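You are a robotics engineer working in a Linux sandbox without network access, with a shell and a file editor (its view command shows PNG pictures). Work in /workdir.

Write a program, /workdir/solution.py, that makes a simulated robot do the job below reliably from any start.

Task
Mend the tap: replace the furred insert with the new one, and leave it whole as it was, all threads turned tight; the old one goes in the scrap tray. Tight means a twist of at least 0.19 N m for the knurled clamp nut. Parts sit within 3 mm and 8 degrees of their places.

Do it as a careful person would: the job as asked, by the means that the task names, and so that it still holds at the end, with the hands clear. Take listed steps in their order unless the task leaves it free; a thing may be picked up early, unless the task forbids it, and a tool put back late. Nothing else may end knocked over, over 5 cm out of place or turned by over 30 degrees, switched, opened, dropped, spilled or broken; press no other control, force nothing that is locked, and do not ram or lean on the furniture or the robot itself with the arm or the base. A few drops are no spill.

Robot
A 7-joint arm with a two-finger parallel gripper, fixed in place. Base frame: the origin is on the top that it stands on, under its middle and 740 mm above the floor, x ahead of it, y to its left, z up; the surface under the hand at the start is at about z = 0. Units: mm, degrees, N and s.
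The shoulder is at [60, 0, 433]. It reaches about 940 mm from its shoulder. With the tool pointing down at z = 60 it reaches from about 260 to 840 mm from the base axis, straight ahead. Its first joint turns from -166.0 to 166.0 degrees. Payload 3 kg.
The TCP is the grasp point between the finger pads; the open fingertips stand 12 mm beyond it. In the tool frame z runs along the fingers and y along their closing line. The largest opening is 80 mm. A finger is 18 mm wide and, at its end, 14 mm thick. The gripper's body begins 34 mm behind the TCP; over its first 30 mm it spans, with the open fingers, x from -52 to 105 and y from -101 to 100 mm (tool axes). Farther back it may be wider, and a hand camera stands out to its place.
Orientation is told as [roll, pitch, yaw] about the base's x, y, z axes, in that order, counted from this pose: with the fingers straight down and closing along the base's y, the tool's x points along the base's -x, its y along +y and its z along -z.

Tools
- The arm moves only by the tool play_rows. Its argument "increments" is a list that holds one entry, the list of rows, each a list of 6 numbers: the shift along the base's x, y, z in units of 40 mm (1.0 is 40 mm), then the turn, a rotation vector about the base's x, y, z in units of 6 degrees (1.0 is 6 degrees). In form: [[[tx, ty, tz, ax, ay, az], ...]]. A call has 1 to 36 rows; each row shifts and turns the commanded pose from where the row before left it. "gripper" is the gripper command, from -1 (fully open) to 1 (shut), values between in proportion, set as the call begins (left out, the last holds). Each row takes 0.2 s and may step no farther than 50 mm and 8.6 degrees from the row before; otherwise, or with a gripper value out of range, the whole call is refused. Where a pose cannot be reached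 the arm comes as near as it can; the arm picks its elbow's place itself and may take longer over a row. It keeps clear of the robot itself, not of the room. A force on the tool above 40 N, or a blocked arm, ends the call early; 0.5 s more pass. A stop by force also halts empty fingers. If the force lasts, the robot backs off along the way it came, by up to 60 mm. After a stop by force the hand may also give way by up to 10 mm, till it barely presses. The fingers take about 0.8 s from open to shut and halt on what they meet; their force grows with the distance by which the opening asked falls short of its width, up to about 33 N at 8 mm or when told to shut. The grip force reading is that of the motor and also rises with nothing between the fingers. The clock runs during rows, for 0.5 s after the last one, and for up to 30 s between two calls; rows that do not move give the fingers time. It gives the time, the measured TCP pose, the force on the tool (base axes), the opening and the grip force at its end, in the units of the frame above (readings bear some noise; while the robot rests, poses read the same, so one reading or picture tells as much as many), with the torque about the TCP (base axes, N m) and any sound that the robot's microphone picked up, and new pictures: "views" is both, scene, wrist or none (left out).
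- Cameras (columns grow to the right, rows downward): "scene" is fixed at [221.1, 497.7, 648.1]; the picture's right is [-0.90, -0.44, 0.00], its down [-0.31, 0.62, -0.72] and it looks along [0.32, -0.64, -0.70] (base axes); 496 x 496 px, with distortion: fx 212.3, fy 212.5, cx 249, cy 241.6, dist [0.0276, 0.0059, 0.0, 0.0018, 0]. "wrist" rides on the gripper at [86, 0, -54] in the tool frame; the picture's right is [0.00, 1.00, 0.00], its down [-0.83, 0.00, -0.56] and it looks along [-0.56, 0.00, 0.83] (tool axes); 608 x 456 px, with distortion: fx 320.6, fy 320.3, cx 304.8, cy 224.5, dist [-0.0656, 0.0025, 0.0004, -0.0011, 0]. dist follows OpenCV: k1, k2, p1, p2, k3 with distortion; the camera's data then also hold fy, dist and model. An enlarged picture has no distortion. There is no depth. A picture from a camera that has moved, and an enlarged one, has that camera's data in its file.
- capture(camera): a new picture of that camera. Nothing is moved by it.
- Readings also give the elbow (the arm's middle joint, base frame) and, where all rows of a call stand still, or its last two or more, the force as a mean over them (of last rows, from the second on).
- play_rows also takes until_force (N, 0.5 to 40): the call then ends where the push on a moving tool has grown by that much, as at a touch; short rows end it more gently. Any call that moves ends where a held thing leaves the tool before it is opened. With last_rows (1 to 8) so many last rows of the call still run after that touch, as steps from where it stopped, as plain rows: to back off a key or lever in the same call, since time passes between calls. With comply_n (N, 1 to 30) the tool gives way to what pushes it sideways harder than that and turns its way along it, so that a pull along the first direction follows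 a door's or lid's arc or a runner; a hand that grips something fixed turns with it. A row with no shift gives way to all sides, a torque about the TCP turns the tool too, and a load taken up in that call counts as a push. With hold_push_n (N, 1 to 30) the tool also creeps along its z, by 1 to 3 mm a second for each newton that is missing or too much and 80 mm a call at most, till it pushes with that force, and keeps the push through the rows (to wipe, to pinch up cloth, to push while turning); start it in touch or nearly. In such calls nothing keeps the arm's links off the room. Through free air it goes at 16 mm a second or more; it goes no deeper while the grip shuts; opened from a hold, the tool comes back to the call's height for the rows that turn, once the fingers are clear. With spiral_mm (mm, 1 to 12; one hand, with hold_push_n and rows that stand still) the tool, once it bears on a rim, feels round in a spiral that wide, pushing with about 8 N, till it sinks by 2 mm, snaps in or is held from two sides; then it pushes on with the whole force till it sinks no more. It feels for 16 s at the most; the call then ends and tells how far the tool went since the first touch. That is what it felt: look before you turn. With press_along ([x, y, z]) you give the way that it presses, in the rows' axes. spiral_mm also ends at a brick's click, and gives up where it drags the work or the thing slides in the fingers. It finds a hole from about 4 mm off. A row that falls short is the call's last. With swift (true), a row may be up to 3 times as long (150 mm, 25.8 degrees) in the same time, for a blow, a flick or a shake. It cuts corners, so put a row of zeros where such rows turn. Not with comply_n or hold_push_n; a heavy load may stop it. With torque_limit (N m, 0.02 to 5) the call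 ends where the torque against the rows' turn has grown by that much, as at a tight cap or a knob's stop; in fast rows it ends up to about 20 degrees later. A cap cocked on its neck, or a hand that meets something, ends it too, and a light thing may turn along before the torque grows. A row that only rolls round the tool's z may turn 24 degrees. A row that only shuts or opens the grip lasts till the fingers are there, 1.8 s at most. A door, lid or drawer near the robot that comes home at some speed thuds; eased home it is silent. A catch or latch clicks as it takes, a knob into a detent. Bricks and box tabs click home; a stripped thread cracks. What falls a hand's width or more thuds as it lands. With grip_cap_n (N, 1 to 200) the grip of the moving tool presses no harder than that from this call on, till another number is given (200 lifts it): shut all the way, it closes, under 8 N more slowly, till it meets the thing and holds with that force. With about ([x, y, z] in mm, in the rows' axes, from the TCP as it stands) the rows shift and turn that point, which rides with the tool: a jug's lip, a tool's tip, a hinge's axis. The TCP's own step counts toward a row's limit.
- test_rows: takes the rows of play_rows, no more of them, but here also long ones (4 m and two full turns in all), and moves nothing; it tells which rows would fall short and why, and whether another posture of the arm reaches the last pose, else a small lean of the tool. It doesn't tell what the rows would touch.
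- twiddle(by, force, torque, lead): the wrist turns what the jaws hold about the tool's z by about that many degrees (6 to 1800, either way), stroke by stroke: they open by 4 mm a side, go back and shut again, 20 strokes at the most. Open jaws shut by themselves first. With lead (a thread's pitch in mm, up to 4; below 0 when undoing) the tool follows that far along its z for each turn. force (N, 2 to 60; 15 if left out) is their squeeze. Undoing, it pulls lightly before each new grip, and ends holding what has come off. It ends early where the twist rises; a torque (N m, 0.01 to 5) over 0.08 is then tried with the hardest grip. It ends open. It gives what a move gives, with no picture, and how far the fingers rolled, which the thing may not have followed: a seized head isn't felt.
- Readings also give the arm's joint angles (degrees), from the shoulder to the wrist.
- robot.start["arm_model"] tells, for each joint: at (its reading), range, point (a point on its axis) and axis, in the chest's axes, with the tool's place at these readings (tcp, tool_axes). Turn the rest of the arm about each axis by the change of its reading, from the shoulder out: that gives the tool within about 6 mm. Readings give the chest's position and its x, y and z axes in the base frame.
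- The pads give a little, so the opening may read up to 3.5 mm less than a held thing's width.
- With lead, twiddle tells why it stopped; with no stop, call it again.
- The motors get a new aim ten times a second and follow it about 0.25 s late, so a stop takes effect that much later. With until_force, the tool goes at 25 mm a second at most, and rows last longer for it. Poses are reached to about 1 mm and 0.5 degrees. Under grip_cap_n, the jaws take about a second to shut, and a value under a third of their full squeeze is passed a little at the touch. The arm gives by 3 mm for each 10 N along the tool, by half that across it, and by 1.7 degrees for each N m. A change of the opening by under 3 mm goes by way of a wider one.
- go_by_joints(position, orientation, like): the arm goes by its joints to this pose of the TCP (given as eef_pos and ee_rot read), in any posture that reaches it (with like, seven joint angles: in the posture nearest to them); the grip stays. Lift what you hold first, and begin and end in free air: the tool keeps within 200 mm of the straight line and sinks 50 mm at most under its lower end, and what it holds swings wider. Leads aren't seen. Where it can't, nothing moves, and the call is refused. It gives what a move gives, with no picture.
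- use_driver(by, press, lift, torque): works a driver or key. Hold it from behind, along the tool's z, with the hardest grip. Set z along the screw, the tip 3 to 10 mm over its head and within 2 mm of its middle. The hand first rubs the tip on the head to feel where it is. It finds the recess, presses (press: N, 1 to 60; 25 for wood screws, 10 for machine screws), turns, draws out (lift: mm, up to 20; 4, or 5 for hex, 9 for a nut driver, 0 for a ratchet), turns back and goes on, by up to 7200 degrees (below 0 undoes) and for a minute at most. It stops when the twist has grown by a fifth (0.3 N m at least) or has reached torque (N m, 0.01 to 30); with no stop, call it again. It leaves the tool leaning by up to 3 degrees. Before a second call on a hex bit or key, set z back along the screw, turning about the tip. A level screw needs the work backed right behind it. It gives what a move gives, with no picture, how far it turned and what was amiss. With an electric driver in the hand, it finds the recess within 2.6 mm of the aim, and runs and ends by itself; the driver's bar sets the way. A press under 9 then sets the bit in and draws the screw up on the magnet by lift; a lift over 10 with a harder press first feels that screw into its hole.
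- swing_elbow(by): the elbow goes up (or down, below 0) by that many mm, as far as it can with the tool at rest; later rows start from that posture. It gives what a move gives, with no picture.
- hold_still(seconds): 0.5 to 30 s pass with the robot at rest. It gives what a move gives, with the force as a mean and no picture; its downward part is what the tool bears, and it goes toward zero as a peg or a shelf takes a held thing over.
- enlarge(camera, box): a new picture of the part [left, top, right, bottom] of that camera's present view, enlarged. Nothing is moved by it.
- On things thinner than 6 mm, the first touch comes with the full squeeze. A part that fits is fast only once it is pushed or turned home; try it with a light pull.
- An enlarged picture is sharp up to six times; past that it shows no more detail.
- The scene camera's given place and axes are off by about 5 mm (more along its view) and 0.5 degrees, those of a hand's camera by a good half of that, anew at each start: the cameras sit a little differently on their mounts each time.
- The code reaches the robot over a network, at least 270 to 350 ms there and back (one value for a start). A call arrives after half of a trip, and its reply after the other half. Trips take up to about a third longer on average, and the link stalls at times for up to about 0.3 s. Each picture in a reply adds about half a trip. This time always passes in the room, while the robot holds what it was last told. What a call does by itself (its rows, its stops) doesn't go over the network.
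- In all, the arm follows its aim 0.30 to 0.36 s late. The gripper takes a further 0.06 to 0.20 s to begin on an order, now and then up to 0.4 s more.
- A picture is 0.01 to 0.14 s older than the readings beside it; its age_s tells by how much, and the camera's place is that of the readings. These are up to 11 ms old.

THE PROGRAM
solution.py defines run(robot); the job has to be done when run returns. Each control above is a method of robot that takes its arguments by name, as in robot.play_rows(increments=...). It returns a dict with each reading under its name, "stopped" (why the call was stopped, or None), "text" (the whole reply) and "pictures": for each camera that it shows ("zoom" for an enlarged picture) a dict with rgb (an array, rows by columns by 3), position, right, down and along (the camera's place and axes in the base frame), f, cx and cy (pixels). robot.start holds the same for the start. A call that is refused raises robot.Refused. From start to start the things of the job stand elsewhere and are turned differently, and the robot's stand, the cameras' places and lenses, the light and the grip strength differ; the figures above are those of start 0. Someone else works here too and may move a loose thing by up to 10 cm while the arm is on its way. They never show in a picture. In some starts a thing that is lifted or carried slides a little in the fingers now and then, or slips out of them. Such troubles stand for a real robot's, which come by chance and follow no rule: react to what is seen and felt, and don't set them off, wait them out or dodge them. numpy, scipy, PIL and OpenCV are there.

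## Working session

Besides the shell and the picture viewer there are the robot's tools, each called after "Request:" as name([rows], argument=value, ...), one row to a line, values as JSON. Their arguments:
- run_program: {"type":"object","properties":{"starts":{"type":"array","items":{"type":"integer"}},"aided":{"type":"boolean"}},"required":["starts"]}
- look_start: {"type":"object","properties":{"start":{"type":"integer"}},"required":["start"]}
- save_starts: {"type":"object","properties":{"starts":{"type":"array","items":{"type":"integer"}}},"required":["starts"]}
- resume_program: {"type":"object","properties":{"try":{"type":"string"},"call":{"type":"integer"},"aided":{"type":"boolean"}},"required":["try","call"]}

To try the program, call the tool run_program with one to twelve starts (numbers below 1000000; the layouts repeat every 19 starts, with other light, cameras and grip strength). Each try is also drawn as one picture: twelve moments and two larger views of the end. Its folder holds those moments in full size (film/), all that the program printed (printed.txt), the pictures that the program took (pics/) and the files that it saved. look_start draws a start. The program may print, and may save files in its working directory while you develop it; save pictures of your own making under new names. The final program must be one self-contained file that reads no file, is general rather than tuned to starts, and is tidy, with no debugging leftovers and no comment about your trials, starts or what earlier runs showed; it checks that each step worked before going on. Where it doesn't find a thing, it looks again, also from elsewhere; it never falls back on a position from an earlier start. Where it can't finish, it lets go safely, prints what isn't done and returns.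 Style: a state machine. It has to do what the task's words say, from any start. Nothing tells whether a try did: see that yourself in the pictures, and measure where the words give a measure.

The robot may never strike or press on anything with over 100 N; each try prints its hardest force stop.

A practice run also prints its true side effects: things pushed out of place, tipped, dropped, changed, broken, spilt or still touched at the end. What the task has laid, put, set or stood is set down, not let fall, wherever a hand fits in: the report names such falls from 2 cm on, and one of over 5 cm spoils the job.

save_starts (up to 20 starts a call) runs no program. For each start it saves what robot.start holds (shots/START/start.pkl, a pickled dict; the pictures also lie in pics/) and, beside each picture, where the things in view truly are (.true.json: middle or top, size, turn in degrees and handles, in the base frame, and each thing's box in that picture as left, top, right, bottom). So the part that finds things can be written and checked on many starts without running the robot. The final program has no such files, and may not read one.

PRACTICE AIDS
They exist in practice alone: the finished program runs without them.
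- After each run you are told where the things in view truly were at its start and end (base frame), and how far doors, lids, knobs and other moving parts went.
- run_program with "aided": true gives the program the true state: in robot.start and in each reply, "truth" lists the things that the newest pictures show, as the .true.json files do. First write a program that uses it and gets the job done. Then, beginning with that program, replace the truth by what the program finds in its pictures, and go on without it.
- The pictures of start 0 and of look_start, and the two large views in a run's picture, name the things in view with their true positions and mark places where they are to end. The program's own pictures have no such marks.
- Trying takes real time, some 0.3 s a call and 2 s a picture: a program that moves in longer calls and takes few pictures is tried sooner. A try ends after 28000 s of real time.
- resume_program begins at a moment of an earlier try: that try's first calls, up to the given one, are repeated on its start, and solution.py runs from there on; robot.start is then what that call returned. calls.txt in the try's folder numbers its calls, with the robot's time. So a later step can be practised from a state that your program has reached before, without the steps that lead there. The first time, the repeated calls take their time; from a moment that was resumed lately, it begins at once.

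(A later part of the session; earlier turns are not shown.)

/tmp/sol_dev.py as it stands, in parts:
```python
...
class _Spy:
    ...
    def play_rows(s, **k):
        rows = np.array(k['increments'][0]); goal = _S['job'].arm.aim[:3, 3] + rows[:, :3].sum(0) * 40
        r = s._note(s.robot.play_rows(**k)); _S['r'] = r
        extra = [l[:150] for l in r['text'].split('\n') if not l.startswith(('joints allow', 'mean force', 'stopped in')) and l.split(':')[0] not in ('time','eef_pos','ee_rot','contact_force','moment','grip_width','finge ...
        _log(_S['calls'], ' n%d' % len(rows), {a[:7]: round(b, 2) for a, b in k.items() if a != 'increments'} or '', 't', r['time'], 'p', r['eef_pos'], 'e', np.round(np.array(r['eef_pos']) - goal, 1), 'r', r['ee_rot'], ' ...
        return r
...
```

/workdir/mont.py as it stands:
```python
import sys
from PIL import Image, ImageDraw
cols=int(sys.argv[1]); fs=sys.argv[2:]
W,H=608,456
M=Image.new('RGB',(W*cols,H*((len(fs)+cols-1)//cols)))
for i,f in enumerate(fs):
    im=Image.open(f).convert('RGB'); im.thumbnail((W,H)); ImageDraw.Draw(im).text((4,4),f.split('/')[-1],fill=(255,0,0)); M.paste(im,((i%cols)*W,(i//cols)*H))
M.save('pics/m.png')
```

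View /workdir/pics/m.png

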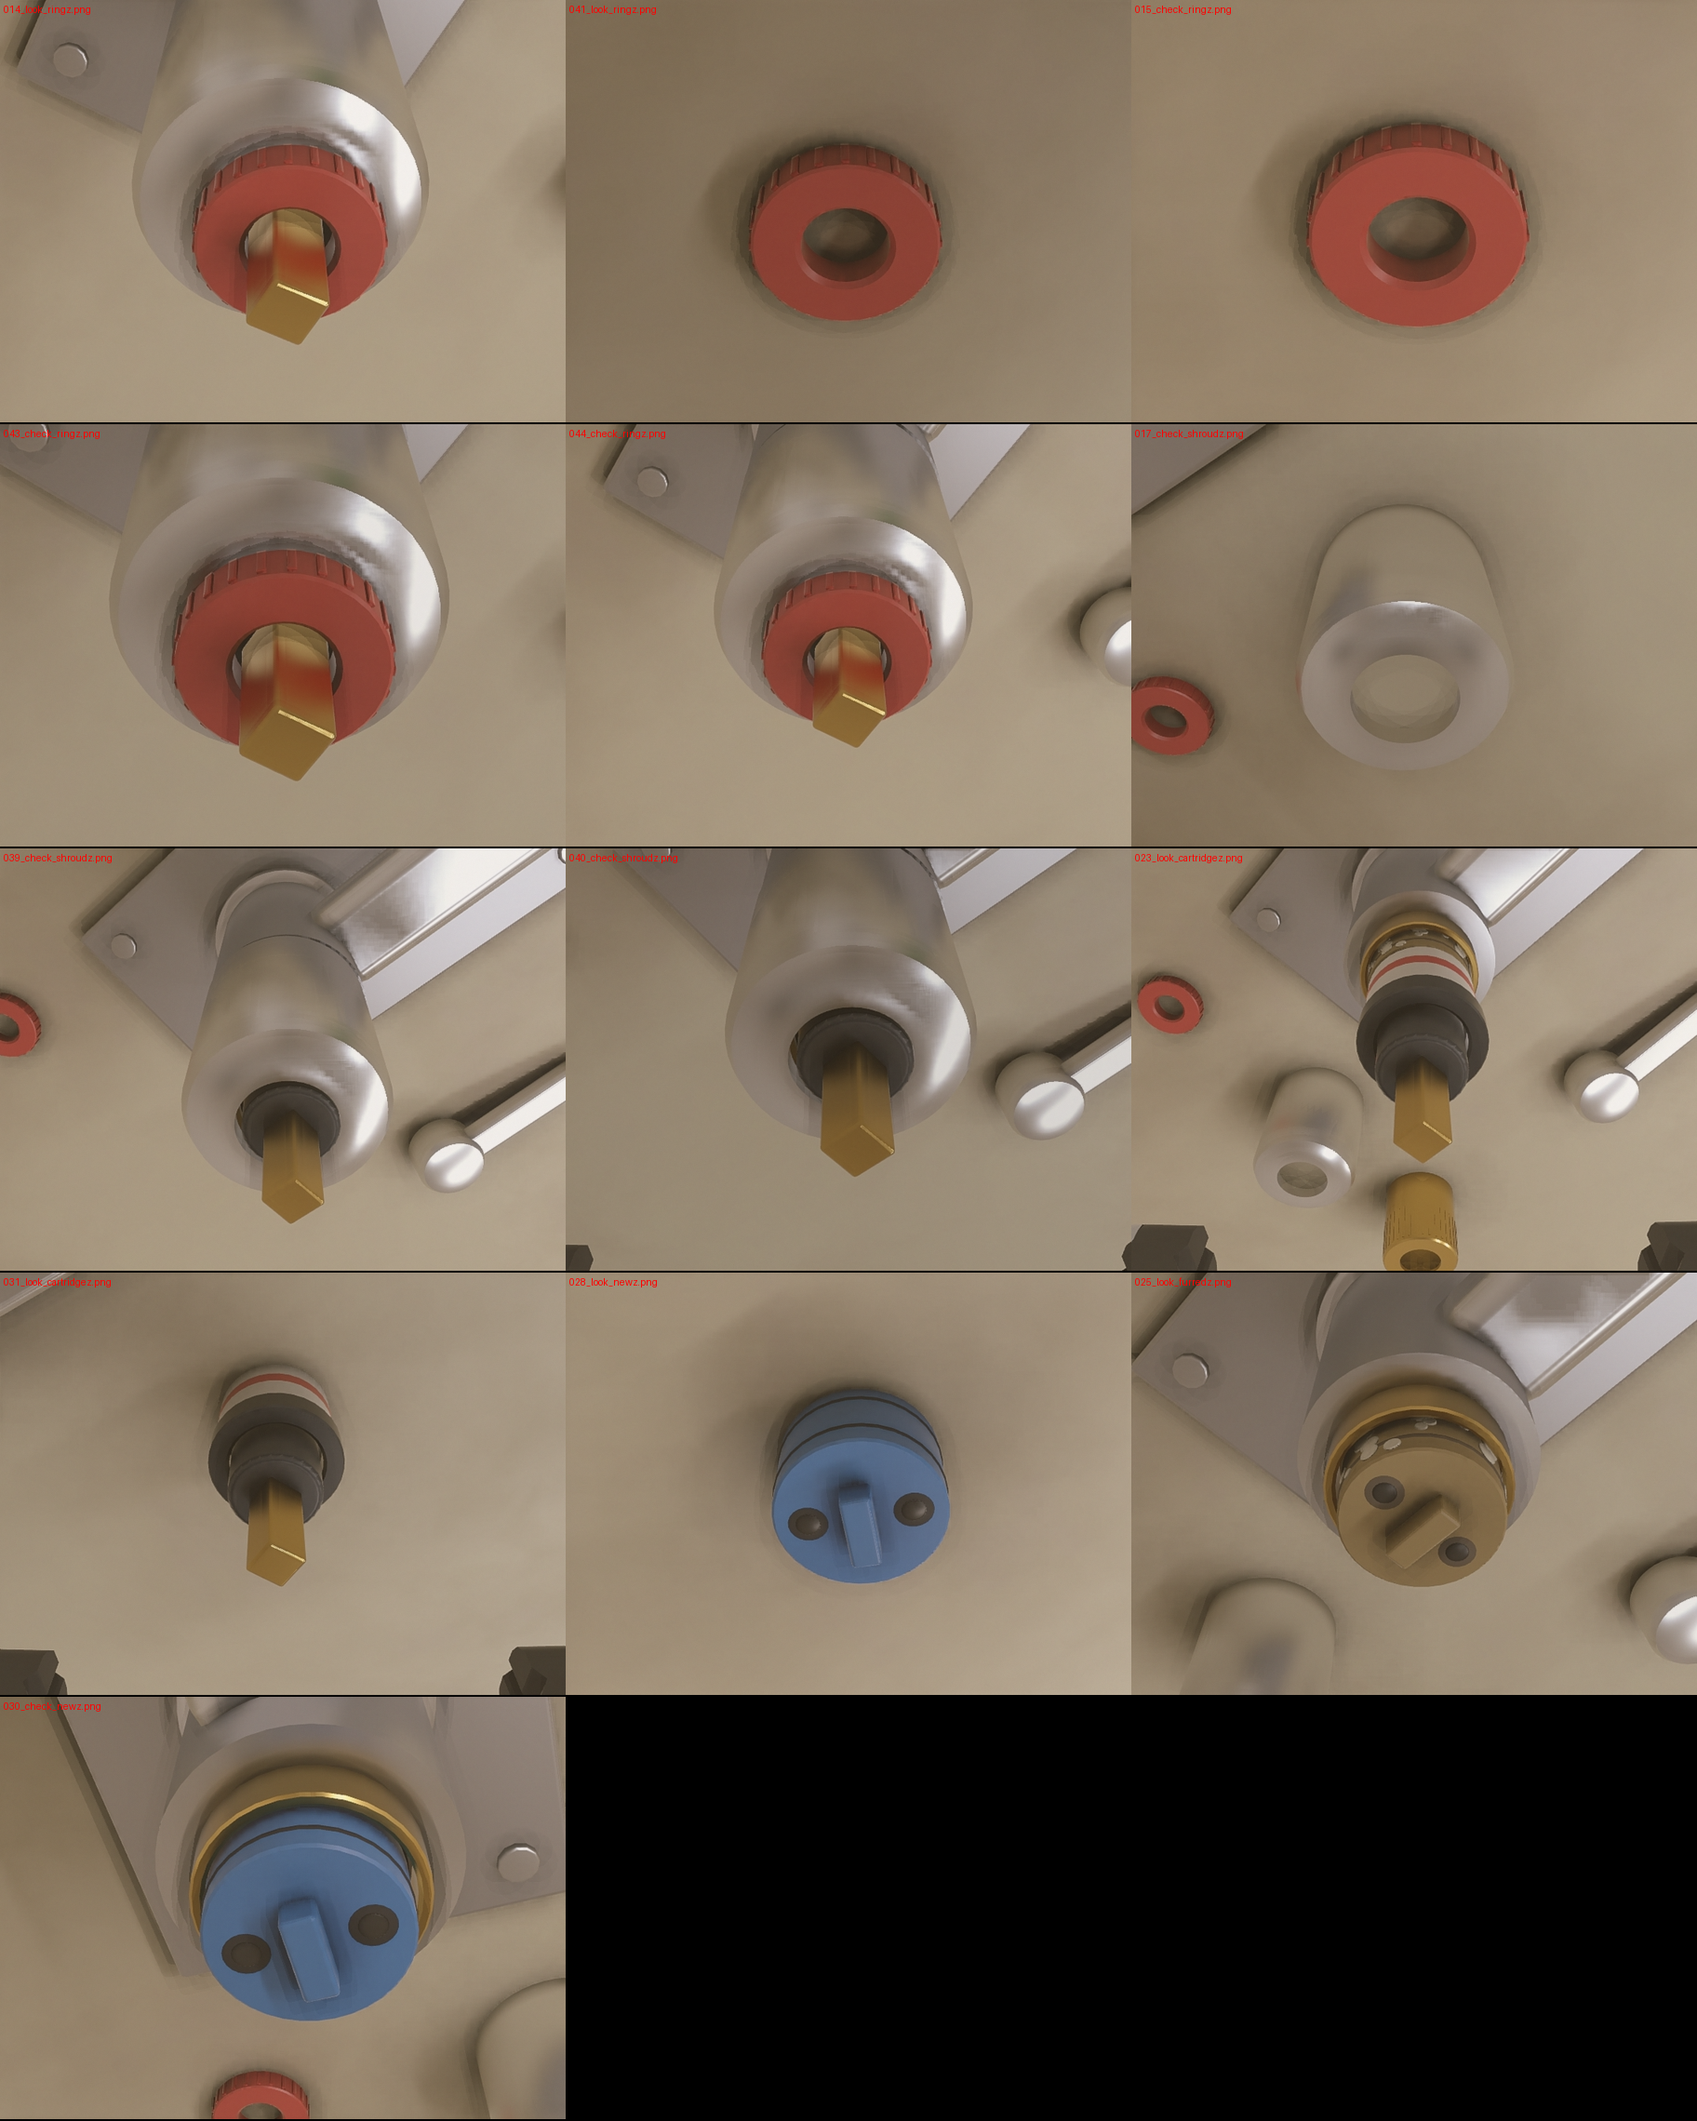

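```bash
cd /workdir && for s in 38 40 41; do sed -n '/== fit clamp nut/,/== look shroud/p' runs/021_start$s/log.txt | cut -c1-200 | tail -n 9; done; sed -n '/== find_axis/,/== park/p' runs/021_start41/log.txt | cut -c1-200; sed -n '/== fit new/,/== look clamp/p' runs/021_start41/log.txt | cut -c1-200
```

```text
199  n3  t 475.9 p [425.2, 253.0, 150.9] e [-0.4  0.  -0.3] r [-0.1, -0.1, -155.2] F [0.3, 0.3, 0.5] Mz -0.03 w 62.5 j7 -135.9  
200  n1 {'gripper': 1.0} t 478.2 p [425.7, 253.3, 150.9] e [ 0.3  0.3 -0.2] r [0.0, -0.1, -155.3] F [-0.5, 0.2, 0.2] Mz 0.0 w 47.4 j7 -135.9  
201  n27 {'torque_': 0.28} t 482.1 p [425.7, 253.3, 150.4] e [0.3 0.3 0.5] r [0.0, -0.1, 88.1] F [0.1, 0.0, -0.5] Mz -0.35 w 47.4 j7 -35.4 STOP stopped in row 15: the torque grew by the amount a 
202  n1 {'gripper': -0.79} t 483.8 p [425.6, 253.3, 150.4] e [-0.1  0.   0. ] r [0.0, -0.1, 88.9] F [0.0, 0.8, 0.8] Mz 0.0 w 71.3 j7 -36.0  
== check clamp nut tries 0
203  n3  t 485.4 p [425.1, 254.4, 215.0] e [-0.6  1.1 -0.4] r [0.0, -0.2, 88.8] F [0.4, 0.4, -0.3] Mz 0.02 w 71.3 j7 -46.7  
204    pic 036_check_nutz
    locate clamp nut guess (425.6 253.0 89.0 y45.3 t0.0) -> (425.4 253.2 89.0 y45.3 t0.0) [0.76, 0.25] TRUE [426.0, 253.0, 117.0] y-129.0 t0
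== look shroud tries 0
205  n3  t 503.7 p [569.5, -78.3, 151.8] e [-0.1 -0.2  0.6] r [0.0, 0.0, 161.3] F [-1.2, -0.3, -0.5] Mz -0.03 w 62.0 j7 -184.7  
206  n1 {'gripper': 1.0} t 506.0 p [569.6, -78.1, 151.9] e [0.  0.1 0.5] r [0.0, 0.0, 161.3] F [-0.4, -0.1, 0.5] Mz 0.0 w 47.3 j7 -184.7  
207  n27 {'torque_': 0.28} t 507.3 p [569.7, -78.0, 151.9] e [0.1 0.2 1.7] r [-0.1, 0.0, 159.8] F [0.3, 0.4, 1.1] Mz -0.31 w 47.3 j7 -183.6 STOP stopped in row 3: the torque grew by the amount as 
208  n1 {'gripper': -0.78} t 508.9 p [569.7, -78.0, 151.8] e [ 0.   0.  -0.1] r [-0.1, 0.0, 160.9] F [0.4, 0.3, -0.1] Mz 0.02 w 71.1 j7 -184.5  
== check clamp nut tries 0
209  n3  t 510.5 p [569.1, -78.8, 216.6] e [-0.6 -0.8 -0.3] r [-0.1, 0.0, 161.0] F [-0.3, -0.2, 0.2] Mz -0.01 w 71.1 j7 -179.0  
210    pic 036_check_nutz
    locate clamp nut guess (569.6 -78.1 89.0 y179.8 t0.0) -> (569.7 -78.2 89.0 y179.8 t0.0) [0.79, 0.19] TRUE [570.0, -78.0, 117.0] y31.0 t0
== look shroud tries 0
194  n1 {'gripper': 1.0} t 453.6 p [354.9, 323.9, 152.3] e [-0.  -0.4  0.7] r [0.1, 0.1, -142.1] F [0.5, -0.1, 0.8] Mz -0.01 w 47.1 j7 -137.0  
195  n27 {'torque_': 0.28} t 457.6 p [355.0, 324.4, 151.9] e [0.1 0.1 1.5] r [0.1, -0.2, 97.1] F [-1.1, -0.8, 0.0] Mz -0.21 w 46.8 j7 -33.2 STOP stopped in row 16: the torque grew by the amount a 
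196  n3  t 459.1 p [354.9, 324.4, 151.9] e [-0.1  0.   0. ] r [0.0, -0.2, 96.8] F [-0.3, 0.2, 0.7] Mz 0.4 w 46.8 j7 -32.9  
197  n1 {'gripper': -0.77} t 460.5 p [355.0, 324.4, 151.9] e [0. 0. 0.] r [0.0, -0.2, 95.7] F [0.7, 0.7, 0.5] Mz 0.0 w 70.8 j7 -32.0  
== check clamp nut tries 0
198  n3  t 462.1 p [354.5, 323.0, 216.0] e [-0.5 -1.4 -0.9] r [0.0, 0.0, 95.7] F [0.2, 0.2, -0.6] Mz -0.01 w 70.8 j7 -42.3  
199    pic 036_check_nutz
    locate clamp nut guess (354.7 324.0 89.0 y44.9 t0.0) -> (354.7 324.2 89.0 y44.9 t0.0) [0.73, 0.2] TRUE [355.0, 324.0, 117.0] y-161.0 t0
== look shroud tries 0
== find_axis clamp nut tries 0
64  n11 {'gripper': -1.0} t 147.2 p [354.7, 323.2, 214.4] e [ 0.1 -0.7 -0.6] r [-0.1, 0.0, 149.7] F [0.1, -0.1, -0.5] Mz -0.01 w 79.2 j7 -97.2  
65  n6  t 149.3 p [355.1, 324.2, 214.2] e [ 0.5  0.3 -0.8] r [-0.1, 0.0, -132.1] F [1.0, -0.9, -0.3] Mz 0.01 w 79.2 j7 -173.0  
66    pic 018_find_axis_nutz
67  n7  t 152.2 p [355.7, 323.9, 214.8] e [ 1.1  0.  -0.2] r [-0.1, 0.0, 137.6] F [0.2, 0.6, 0.6] Mz 0.01 w 79.2 j7 -85.1  
68    pic 019_find_axis_nutz
69  n7  t 155.2 p [354.9, 324.2, 214.9] e [ 0.3  0.3 -0.1] r [-0.1, -0.2, 47.7] F [0.4, -0.1, 0.7] Mz 0.02 w 79.2 j7 3.4  
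70    pic 020_find_axis_nutz
71  n7  t 158.1 p [355.0, 324.1, 214.7] e [ 0.4  0.2 -0.3] r [0.0, 0.0, -42.3] F [0.2, -0.3, -0.6] Mz 0.04 w 79.2 j7 91.6  
72    pic 021_find_axis_nutz
73  n10 {'gripper': -0.64} t 161.8 p [354.8, 324.1, 179.4] e [ 0.1  0.1 -0.6] r [0.0, 0.0, -42.2] F [0.1, -0.3, 0.3] Mz 0.01 w 65.2 j7 91.8  
74  n7 {'until_f': 10} t 164.2 p [355.0, 323.1, 152.2] e [ 0.3 -0.9 -0.3] r [0.0, 0.0, -42.2] F [0.8, -0.1, -1.0] Mz -0.02 w 65.2 j7 92.5  
   tap (354.7 324.0 0.0 y44.9 t0.0) tray (553.8 564.9 0.0 y44.8 t0.0) new (653.9 414.0 0.0 y0.0 t0.0) cam [-1.98 -0.24  3.06 -0.06  0.26  0.14] TRUE [496.0, 283.0, 33.0] y90.0 t0 cpu 0.5
== unscrew clamp nut tries 0
75  n3  t 165.7 p [355.1, 323.9, 152.3] e [ 0.4 -0.1 -0.2] r [0.0, -0.1, -22.0] F [1.3, -1.1, 0.9] Mz 0.02 w 65.2 j7 75.6  
76  n3  t 167.3 p [355.3, 324.0, 151.2] e [ 0.6 -0.   0. ] r [0.0, -0.1, -22.1] F [-0.9, -1.0, -0.2] Mz 0.02 w 65.2 j7 75.7  
77  n1 {'gripper': 1.0} t 169.5 p [355.2, 323.8, 151.2] e [ 0.3 -0.2  0. ] r [0.0, -0.1, -22.1] F [-0.6, -0.1, 0.5] Mz 0.0 w 47.3 j7 75.7  
78  n13  t 173.0 p [354.7, 323.7, 152.3] e [-0.2 -0.3 -0.1] r [0.1, 0.2, -142.2] F [0.4, -0.5, 0.9] Mz 0.01 w 47.3 j7 -130.9  
79  n1 {'gripper': -0.56} t 174.4 p [354.7, 323.8, 152.3] e [-0.2 -0.2 -0.1] r [0.1, 0.2, -142.2] F [0.7, 0.7, 1.0] Mz 0.02 w 62.7 j7 -130.9  
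80  n13  t 177.9 p [355.4, 323.9, 151.9] e [ 0.5 -0.1 -0.5] r [0.3, 0.2, -22.8] F [-0.5, 0.0, 0.0] Mz -0.01 w 62.7 j7 74.6  
81  n3  t 179.5 p [355.0, 324.1, 150.9] e [ 0.3  0.1 -0.3] r [0.2, 0.2, -22.3] F [0.3, -0.1, 0.3] Mz -0.02 w 62.7 j7 74.4  
82  n1 {'gripper': 1.0} t 181.7 p [354.9, 323.9, 150.9] e [ 0.1 -0.1 -0.2] r [0.2, 0.2, -22.3] F [-0.6, -0.1, -0.1] Mz 0.01 w 47.4 j7 74.4  
83  n13  t 185.2 p [354.8, 323.9, 151.6] e [-0.  -0.1 -0.7] r [0.2, 0.0, -142.4] F [0.6, -0.1, 0.2] Mz -0.05 w 47.4 j7 -130.6  
84  n1 {'gripper': -0.56} t 186.6 p [354.7, 324.0, 151.6] e [-0.1 -0.  -0.7] r [0.2, 0.0, -142.4] F [-0.6, 0.3, 0.1] Mz -0.01 w 62.5 j7 -130.6  
85  n13  t 190.4 p [355.1, 323.9, 152.6] e [ 0.3 -0.1  0.3] r [0.1, 0.1, -22.6] F [-0.8, 0.2, 0.0] Mz 0.02 w 62.5 j7 74.9  
86  n3  t 191.9 p [355.0, 323.9, 151.3] e [ 0.3 -0.1  0.1] r [0.1, 0.2, -22.4] F [-0.6, -0.2, 0.3] Mz -0.01 w 62.5 j7 74.8  
87  n1 {'gripper': 1.0} t 194.1 p [355.1, 323.9, 151.4] e [ 0.3 -0.1  0.2] r [0.1, 0.2, -22.4] F [-0.1, 0.1, -0.1] Mz 0.03 w 47.3 j7 74.8  
88  n13  t 197.7 p [354.6, 323.7, 152.3] e [-0.2 -0.3 -0.1] r [0.1, 0.2, -142.5] F [-0.8, -0.5, 0.9] Mz -0.02 w 47.3 j7 -130.3  
89  n1 {'gripper': -0.56} t 199.0 p [354.8, 323.7, 152.3] e [-0.  -0.3 -0.1] r [-0.3, -0.2, -142.5] F [-0.9, 0.5, -0.1] Mz 0.01 w 62.5 j7 -131.1  
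90  n13  t 202.7 p [354.2, 324.0, 151.9] e [-0.6  0.  -0.5] r [0.1, 0.0, -22.6] F [0.3, -0.1, 0.1] Mz -0.03 w 62.5 j7 75.6  
91  n3  t 204.3 p [355.2, 323.8, 151.0] e [ 0.5 -0.2 -0.2] r [0.1, 0.0, -22.4] F [-0.6, -0.2, 0.0] Mz 0.01 w 62.5 j7 75.3  
92  n1 {'gripper': 1.0} t 206.4 p [355.2, 323.7, 151.0] e [ 0.3 -0.2 -0.1] r [0.1, 0.0, -22.4] F [-0.8, -0.7, -0.2] Mz -0.04 w 47.5 j7 75.3  
93  n13  t 210.1 p [354.6, 323.8, 152.0] e [-0.3 -0.1 -0.3] r [0.1, 0.1, -142.3] F [-0.2, -3.5, 1.1] Mz -0.06 w 47.5 j7 -130.2  
94  n1 {'gripper': -0.56} t 211.4 p [354.6, 323.9, 152.0] e [-0.3 -0.  -0.3] r [0.1, 0.1, -142.2] F [0.7, -0.7, 0.3] Mz -0.01 w 62.8 j7 -130.3  
95  n13  t 215.0 p [354.9, 323.9, 152.2] e [ 0.  -0.  -0.1] r [0.0, 0.1, -22.7] F [0.5, 0.4, 0.1] Mz -0.02 w 62.8 j7 75.9  
96  n3  t 216.5 p [354.9, 323.9, 150.9] e [ 0.2 -0.1 -0.3] r [0.0, 0.1, -22.3] F [0.3, 0.5, 0.2] Mz -0.02 w 62.8 j7 75.7  
97  n1 {'gripper': 1.0} t 218.7 p [355.0, 324.0, 151.0] e [ 0.2  0.  -0.1] r [0.0, 0.1, -22.3] F [0.3, 0.6, -0.5] Mz -0.02 w 47.3 j7 75.7  
98  n13  t 222.3 p [354.6, 323.9, 152.3] e [-0.2 -0.1  0. ] r [0.0, -0.2, -142.1] F [1.3, -0.5, -2.4] Mz -0.02 w 47.3 j7 -130.8  
99  n7 {'until_f': 10} t 224.6 p [354.6, 323.9, 164.2] e [-0.2 -0.1 -0.1] r [-0.1, -0.3, -142.3] F [0.2, 0.3, -2.7] Mz -0.03 w 47.3 j7 -132.8  
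== lift clamp nut tries 0
100  n18 {'until_f': 15} t 229.2 p [354.0, 323.9, 249.0] e [-0.8 -0.1 -0.1] r [-0.1, -0.3, -142.2] F [-0.6, 0.8, -2.3] Mz 0.02 w 47.3 j7 -146.3  
== park clamp nut tries 0
== fit new insert tries 0
140  n15  t 323.1 p [353.7, 322.7, 139.2] e [-0.7 -0.9 -0.2] r [-0.2, -0.2, 59.9] F [-0.2, -0.6, -0.5] Mz -0.02 w 33.7 j7 -60.9  
141    pic 029_fit_newz
    locate_held new insert guess (354.1 323.2 114.8 y44.9 t0.2) -> (354.0 323.3 115.6 y44.5 t0.2) [0.86, 0.92] TRUE [354.0, 323.0, 129.0] y45.0 t0
142  n5  t 325.9 p [354.0, 323.0, 126.9] e [-0.4 -0.5  0.3] r [-0.2, -0.2, 60.4] F [0.3, 0.6, -0.9] Mz -0.03 w 33.7 j7 -62.8  
143  n9 {'until_f': 5} t 328.4 p [354.3, 323.4, 112.2] e [0.  0.1 7.6] r [-0.2, -0.2, 60.4] F [-0.2, 0.6, 0.1] Mz 0.02 w 33.7 j7 -64.4 STOP stopped in row 8: the force on the tool changed by 
144  n1 {'gripper': -0.44} t 329.9 p [354.3, 323.4, 112.1] e [ 0.   0.1 -0.1] r [-0.2, -0.2, 60.4] F [-0.5, 0.3, -0.7] Mz 0.03 w 58.1 j7 -64.4  
== check new insert tries 0
145  n3  t 331.5 p [353.9, 323.3, 176.8] e [-0.4 -0.  -0.4] r [-0.2, -0.2, 60.4] F [0.0, 0.3, 0.2] Mz -0.01 w 58.1 j7 -56.9  
146    pic 030_check_newz
    locate new insert guess (354.7 324.0 88.0 y45.0 t0.0) -> (354.5 324.2 88.0 y45.7 t0.0) [0.9, 0.39] TRUE [355.0, 324.0, 102.0] y46.0 t0
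== look cartridge tries 0
    grasp pose (494.3 178.2 46.5 y76.1 t0.0) twist 54 room 31
147  n10 {'gripper': -1.0} t 335.7 p [494.2, 178.2, 111.8] e [-0.1 -0.   0.3] r [0.2, -0.1, 75.8] F [0.2, 0.0, 0.8] Mz -0.03 w 79.8 j7 -102.0  
148    pic 031_look_cartridgez
    locate cartridge guess (494.3 178.2 0.0 y31.1 t0.0) -> (494.3 178.3 0.0 y32.8 t0.0) [0.83] TRUE [495.0, 178.0, 36.0] y32.0 t0
== grasp cartridge tries 0
    grasp pose (494.3 178.3 46.5 y77.8 t0.0) twist 56 room 31
149  n4 {'gripper': -0.24} t 338.4 p [494.1, 177.8, 88.2] e [-0.2 -0.5 -0.3] r [0.2, -0.1, 77.7] F [-0.3, 0.1, 0.2] Mz 0.0 w 49.7 j7 -106.1  
150  n5  t 340.3 p [493.6, 178.0, 73.5] e [-0.7 -0.3  0. ] r [0.2, -0.1, 77.7] F [-0.9, 0.6, -0.4] Mz -0.02 w 49.7 j7 -107.4  
151  n8 {'until_f': 10} t 342.9 p [493.3, 178.3, 46.7] e [-0.7  0.1  0.2] r [0.2, -0.1, 77.7] F [0.5, -0.2, 0.1] Mz 0.03 w 49.7 j7 -109.4  
152  n1 {'gripper': 1.0} t 344.5 p [493.2, 178.3, 46.7] e [-0.8  0.1  0.2] r [0.2, -0.1, 77.8] F [0.0, 0.0, 0.1] Mz 0.01 w 24.3 j7 -109.4  
== lift cartridge tries 0
153  n6 {'until_f': 15} t 346.6 p [494.0, 177.7, 71.0] e [-0.  -0.5 -0.5] r [0.2, -0.1, 77.8] F [0.2, -0.1, -0.2] Mz -0.02 w 24.3 j7 -107.7  
== fit cartridge tries 0
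154  n12  t 350.1 p [354.5, 324.1, 179.1] e [-0.2  0.2  0.4] r [0.2, 0.1, 89.6] F [-0.3, -0.1, -0.1] Mz 0.02 w 24.3 j7 -83.1  
155    pic 032_fit_cartridgez
    locate_held cartridge guess (354.3 324.2 132.4 y44.6 t0.2) -> (354.4 324.3 132.8 y47.7 t0.2) [0.92, 0.95, 0.0, 0.0, 0.0] TRUE [355.0, 324.0, 169.0] y44.0 t0
156  n5  t 352.9 p [354.5, 323.9, 167.0] e [-0.1  0.1  0.7] r [0.3, 0.1, 86.9] F [-0.6, 0.0, -0.9] Mz -0.03 w 24.3 j7 -82.2  
157  n7 {'until_f': 5} t 354.9 p [354.6, 323.9, 156.7] e [0.  0.1 7.4] r [0.3, 0.1, 86.9] F [-0.2, -0.3, 0.4] Mz 0.0 w 24.3 j7 -83.6 STOP stopped in row 6: the force on the tool changed by 
158  n1 {'gripper': -0.21} t 356.5 p [354.6, 323.9, 156.7] e [0.  0.1 0. ] r [0.2, 0.1, 86.9] F [0.6, 0.9, -1.1] Mz -0.04 w 48.2 j7 -83.6  
== check cartridge tries 0
159  n3  t 358.1 p [355.0, 323.1, 222.1] e [ 0.4 -0.7  0.4] r [0.2, 0.1, 86.9] F [-0.6, -0.6, -0.5] Mz 0.0 w 48.2 j7 -75.2  
160    pic 033_check_cartridgez
    locate cartridge guess (354.5 324.2 110.0 y45.0 t0.0) -> (354.4 324.3 110.0 y45.1 t0.0) [0.93, 0.43] TRUE [355.0, 324.0, 146.0] y41.0 t0
== look clamp nut tries 0
```

```bash
cd /workdir && sed -n '/== tighten/,/== check/p' runs/021_start40/log.txt | cut -c1-170 | grep torque; python3 mont.py 3 runs/021_start{38,40,41}/032_fit_cartridgez.png; cat mend.py - > solution.py <<'E'

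def run(robot):
    def go(deg, n=1, **k):
        r = robot.play_rows(increments=[[[0, 0, 0, 0, 0, deg / n / 6]] * n + [[0] * 6] * 3], **k)
        print(deg, r['ee_rot'][2], r['eef_pos'][2], 'Mz', r['moment'][2], 'Fz', r['contact_force'][2], r['stopped'] or '', [l for l in r['text'].split('\n') if 'sound' in l or 'hear' in l] or '')
        return r['moment'][2]
    go(-90, 9)
    for i in range(30):
        if abs(go(-2)) > 0.6: break
    for i in range(14):
        go(1)
E
```

```text
175  n13 {'torque_': 0.28} t 420.6 p [570.0, -77.4, 149.2] e [-0.2  0.7  0.3] r [0.1, -0.2, -78.7] F [-1.8, -1.4, -0.5] Mz 0.08 w 47.6 j7 29.1  
180  n13 {'torque_': 0.28} t 433.1 p [570.1, -77.9, 150.5] e [0.6 0.1 0.4] r [0.1, 0.0, -78.7] F [-0.1, -0.6, 0.2] Mz 0.08 w 47.0 j7 29.0  
185  n13 {'torque_': 0.28} t 445.6 p [570.1, -77.9, 150.1] e [0.4 0.1 0.2] r [0.1, 0.1, -78.5] F [0.6, 0.1, 0.8] Mz 0.03 w 47.7 j7 28.4  
190  n26 {'torque_': 0.28} t 461.0 p [570.0, -77.8, 150.5] e [-0.   0.2  0.6] r [0.1, 0.1, -78.6] F [-1.2, 2.4, -0.4] Mz 0.03 w 47.3 j7 28.5  
195  n27 {'torque_': 0.28} t 476.9 p [570.4, -79.2, 152.8] e [ 0.5 -1.1  2.4] r [-0.1, -0.1, -78.2] F [-2.0, -1.1, 2.2] Mz 0.33 w 46.7 j7 28.5  
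201  n27 {'torque_': 0.28} t 495.5 p [570.1, -78.2, 151.8] e [ 0.4 -0.1  1.7] r [-0.1, 0.1, -78.0] F [0.9, 1.4, 1.2] Mz 0.22 w 47.1 j7 28.2  
207  n27 {'torque_': 0.28} t 507.3 p [569.7, -78.0, 151.9] e [0.1 0.2 1.7] r [-0.1, 0.0, 159.8] F [0.3, 0.4, 1.1] Mz -0.31 w 47.3 j7 -183.6 STOP stopped in row 3: the tor
```

View /workdir/pics/m.png

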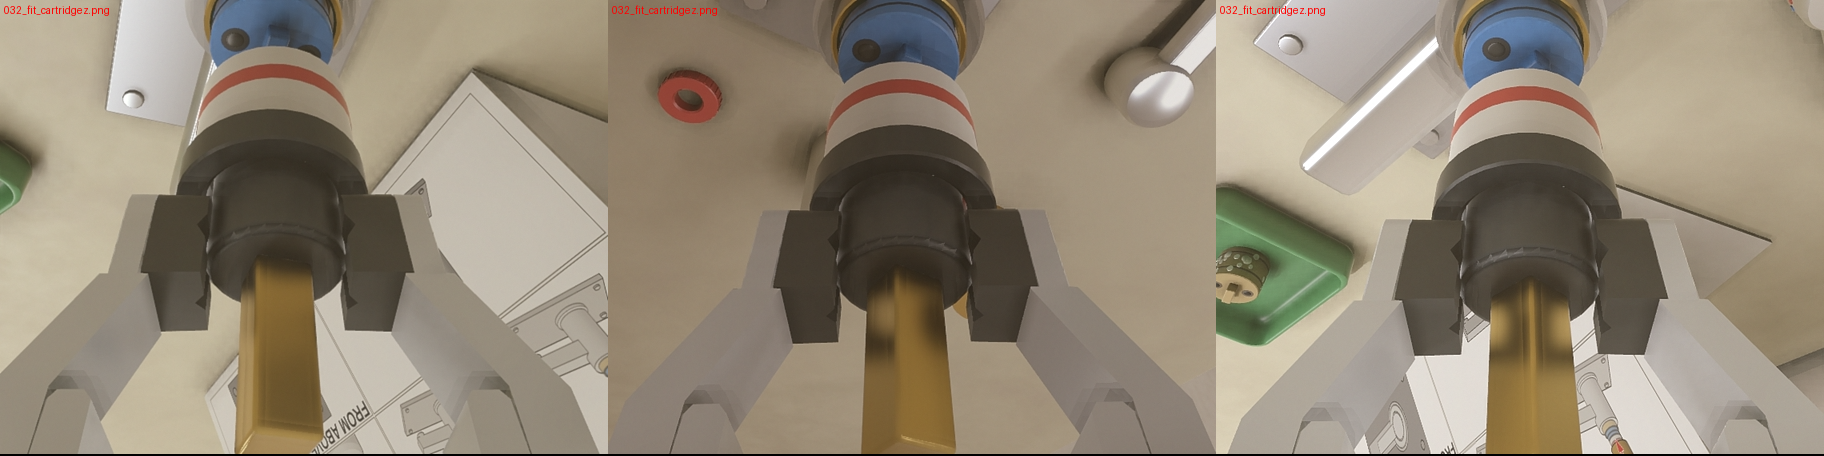

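Request:
resume_program(try="021_start41", call=194)

```text
start 41: the program ran to its end; ended at 529 s after 45 calls; force stops 0; side effects: ut tap nut is still touched; picture: runs/023_start41/film.png
truly, at the start (base frame, mm): new insert middle [653.0, 414.0, 14.0], turned 62.0 degrees; tap shroud middle [355.0, 324.0, 121.0], turned 45.0 degrees; heat stop ring middle [355.0, 324.0, 160.0], turned 45.0 degrees; tap lever middle [381.0, 350.0, 176.0], turned 45.0 degrees; scrap tray top [553.0, 564.0, 4.0], turned 45.0 degrees; leaflet middle [356.0, 695.0, 133.0], turned 63.0 degrees
truly, at the end (base frame, mm): tap cartridge middle [355.0, 324.0, 146.0], turned 42.0 degrees; pressure ring middle [354.0, 324.0, 138.0], turned 42.0 degrees; tap shroud middle [495.0, 283.0, 33.0], turned 90.0 degrees; heat stop ring middle [405.0, 209.0, 4.0], turned 60.0 degrees; tap lever middle [190.0, 377.0, 11.0], turned 120.0 degrees; knurled clamp nut middle [355.0, 324.0, 117.0], turned -149.0 degrees; furred insert middle [553.0, 562.0, 18.0], turned 60.0 degrees; scrap tray top [553.0, 564.0, 4.0], turned 45.0 degrees; scrap tray middle [553.0, 564.0, 13.0], turned 45.0 degrees; leaflet middle [356.0, 695.0, 133.0], turned 63.0 degrees
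-90 129.3 152.0 Mz -0.05 Fz -3.4  
-2 127.6 152.0 Mz 0.04 Fz -3.3  
-2 125.4 152.0 Mz 0.04 Fz -3.2  
-2 123.5 152.0 Mz -0.01 Fz -3.3  
-2 121.5 152.0 Mz 0.03 Fz -3.4  
-2 119.6 152.0 Mz 0.05 Fz -3.8  
-2 117.7 152.0 Mz 0.05 Fz -4.0  
-2 115.7 151.9 Mz 0.11 Fz 0.2  
-2 113.9 151.9 Mz 0.15 Fz -2.8  
-2 111.6 151.9 Mz 0.18 Fz -0.2  
-2 109.9 151.9 Mz 0.21 Fz -3.6  
-2 107.9 151.9 Mz 0.2 Fz -3.0  
-2 106.0 151.9 Mz 0.21 Fz -3.6  
-2 103.8 151.9 Mz 0.29 Fz -3.8  
-2 101.8 151.9 Mz 0.23 Fz -3.5  
-2 100.1 151.9 Mz 0.29 Fz -0.3  
-2 98.0 151.9 Mz 0.34 Fz -2.6  
-2 96.0 151.9 Mz 0.32 Fz -4.1  
-2 94.0 152.0 Mz 0.29 Fz -5.0  
-2 92.0 152.1 Mz 0.37 Fz -0.3  
-2 90.1 152.4 Mz 0.34 Fz 0.4  
-2 88.1 152.7 Mz 0.33 Fz 0.7  
-2 86.1 153.1 Mz 0.32 Fz 1.6  
-2 84.1 153.2 Mz 0.34 Fz -0.6  
-2 82.1 153.2 Mz 0.3 Fz 1.3  
-2 80.1 153.1 Mz 0.35 Fz 3.4  
-2 78.2 153.0 Mz 0.32 Fz 0.4  
-2 76.1 153.0 Mz 0.26 Fz -0.7  
-2 73.8 153.0 Mz 0.22 Fz -0.8  
-2 72.1 153.0 Mz 0.38 Fz 0.9  
-2 70.2 152.9 Mz 0.46 Fz -0.6  
1 70.1 152.9 Mz 0.07 Fz 0.3  
1 70.6 152.9 Mz -0.27 Fz -0.2  
1 71.7 152.9 Mz -0.27 Fz 0.6  
1 72.6 152.9 Mz -0.31 Fz 0.4  
1 73.6 152.9 Mz -0.35 Fz 0.9  
1 74.7 152.9 Mz -0.36 Fz 0.4  
1 75.6 152.9 Mz -0.38 Fz -0.4  
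1 76.6 152.9 Mz -0.27 Fz 0.3  
1 77.6 152.9 Mz -0.33 Fz 0.1  
1 78.6 153.0 Mz -0.33 Fz -0.2  
1 79.9 153.0 Mz -0.32 Fz 0.4  
1 80.8 153.0 Mz -0.3 Fz 0.2  
1 81.9 153.0 Mz -0.28 Fz 0.7  
1 83.1 153.0 Mz -0.26 Fz 0.5
```

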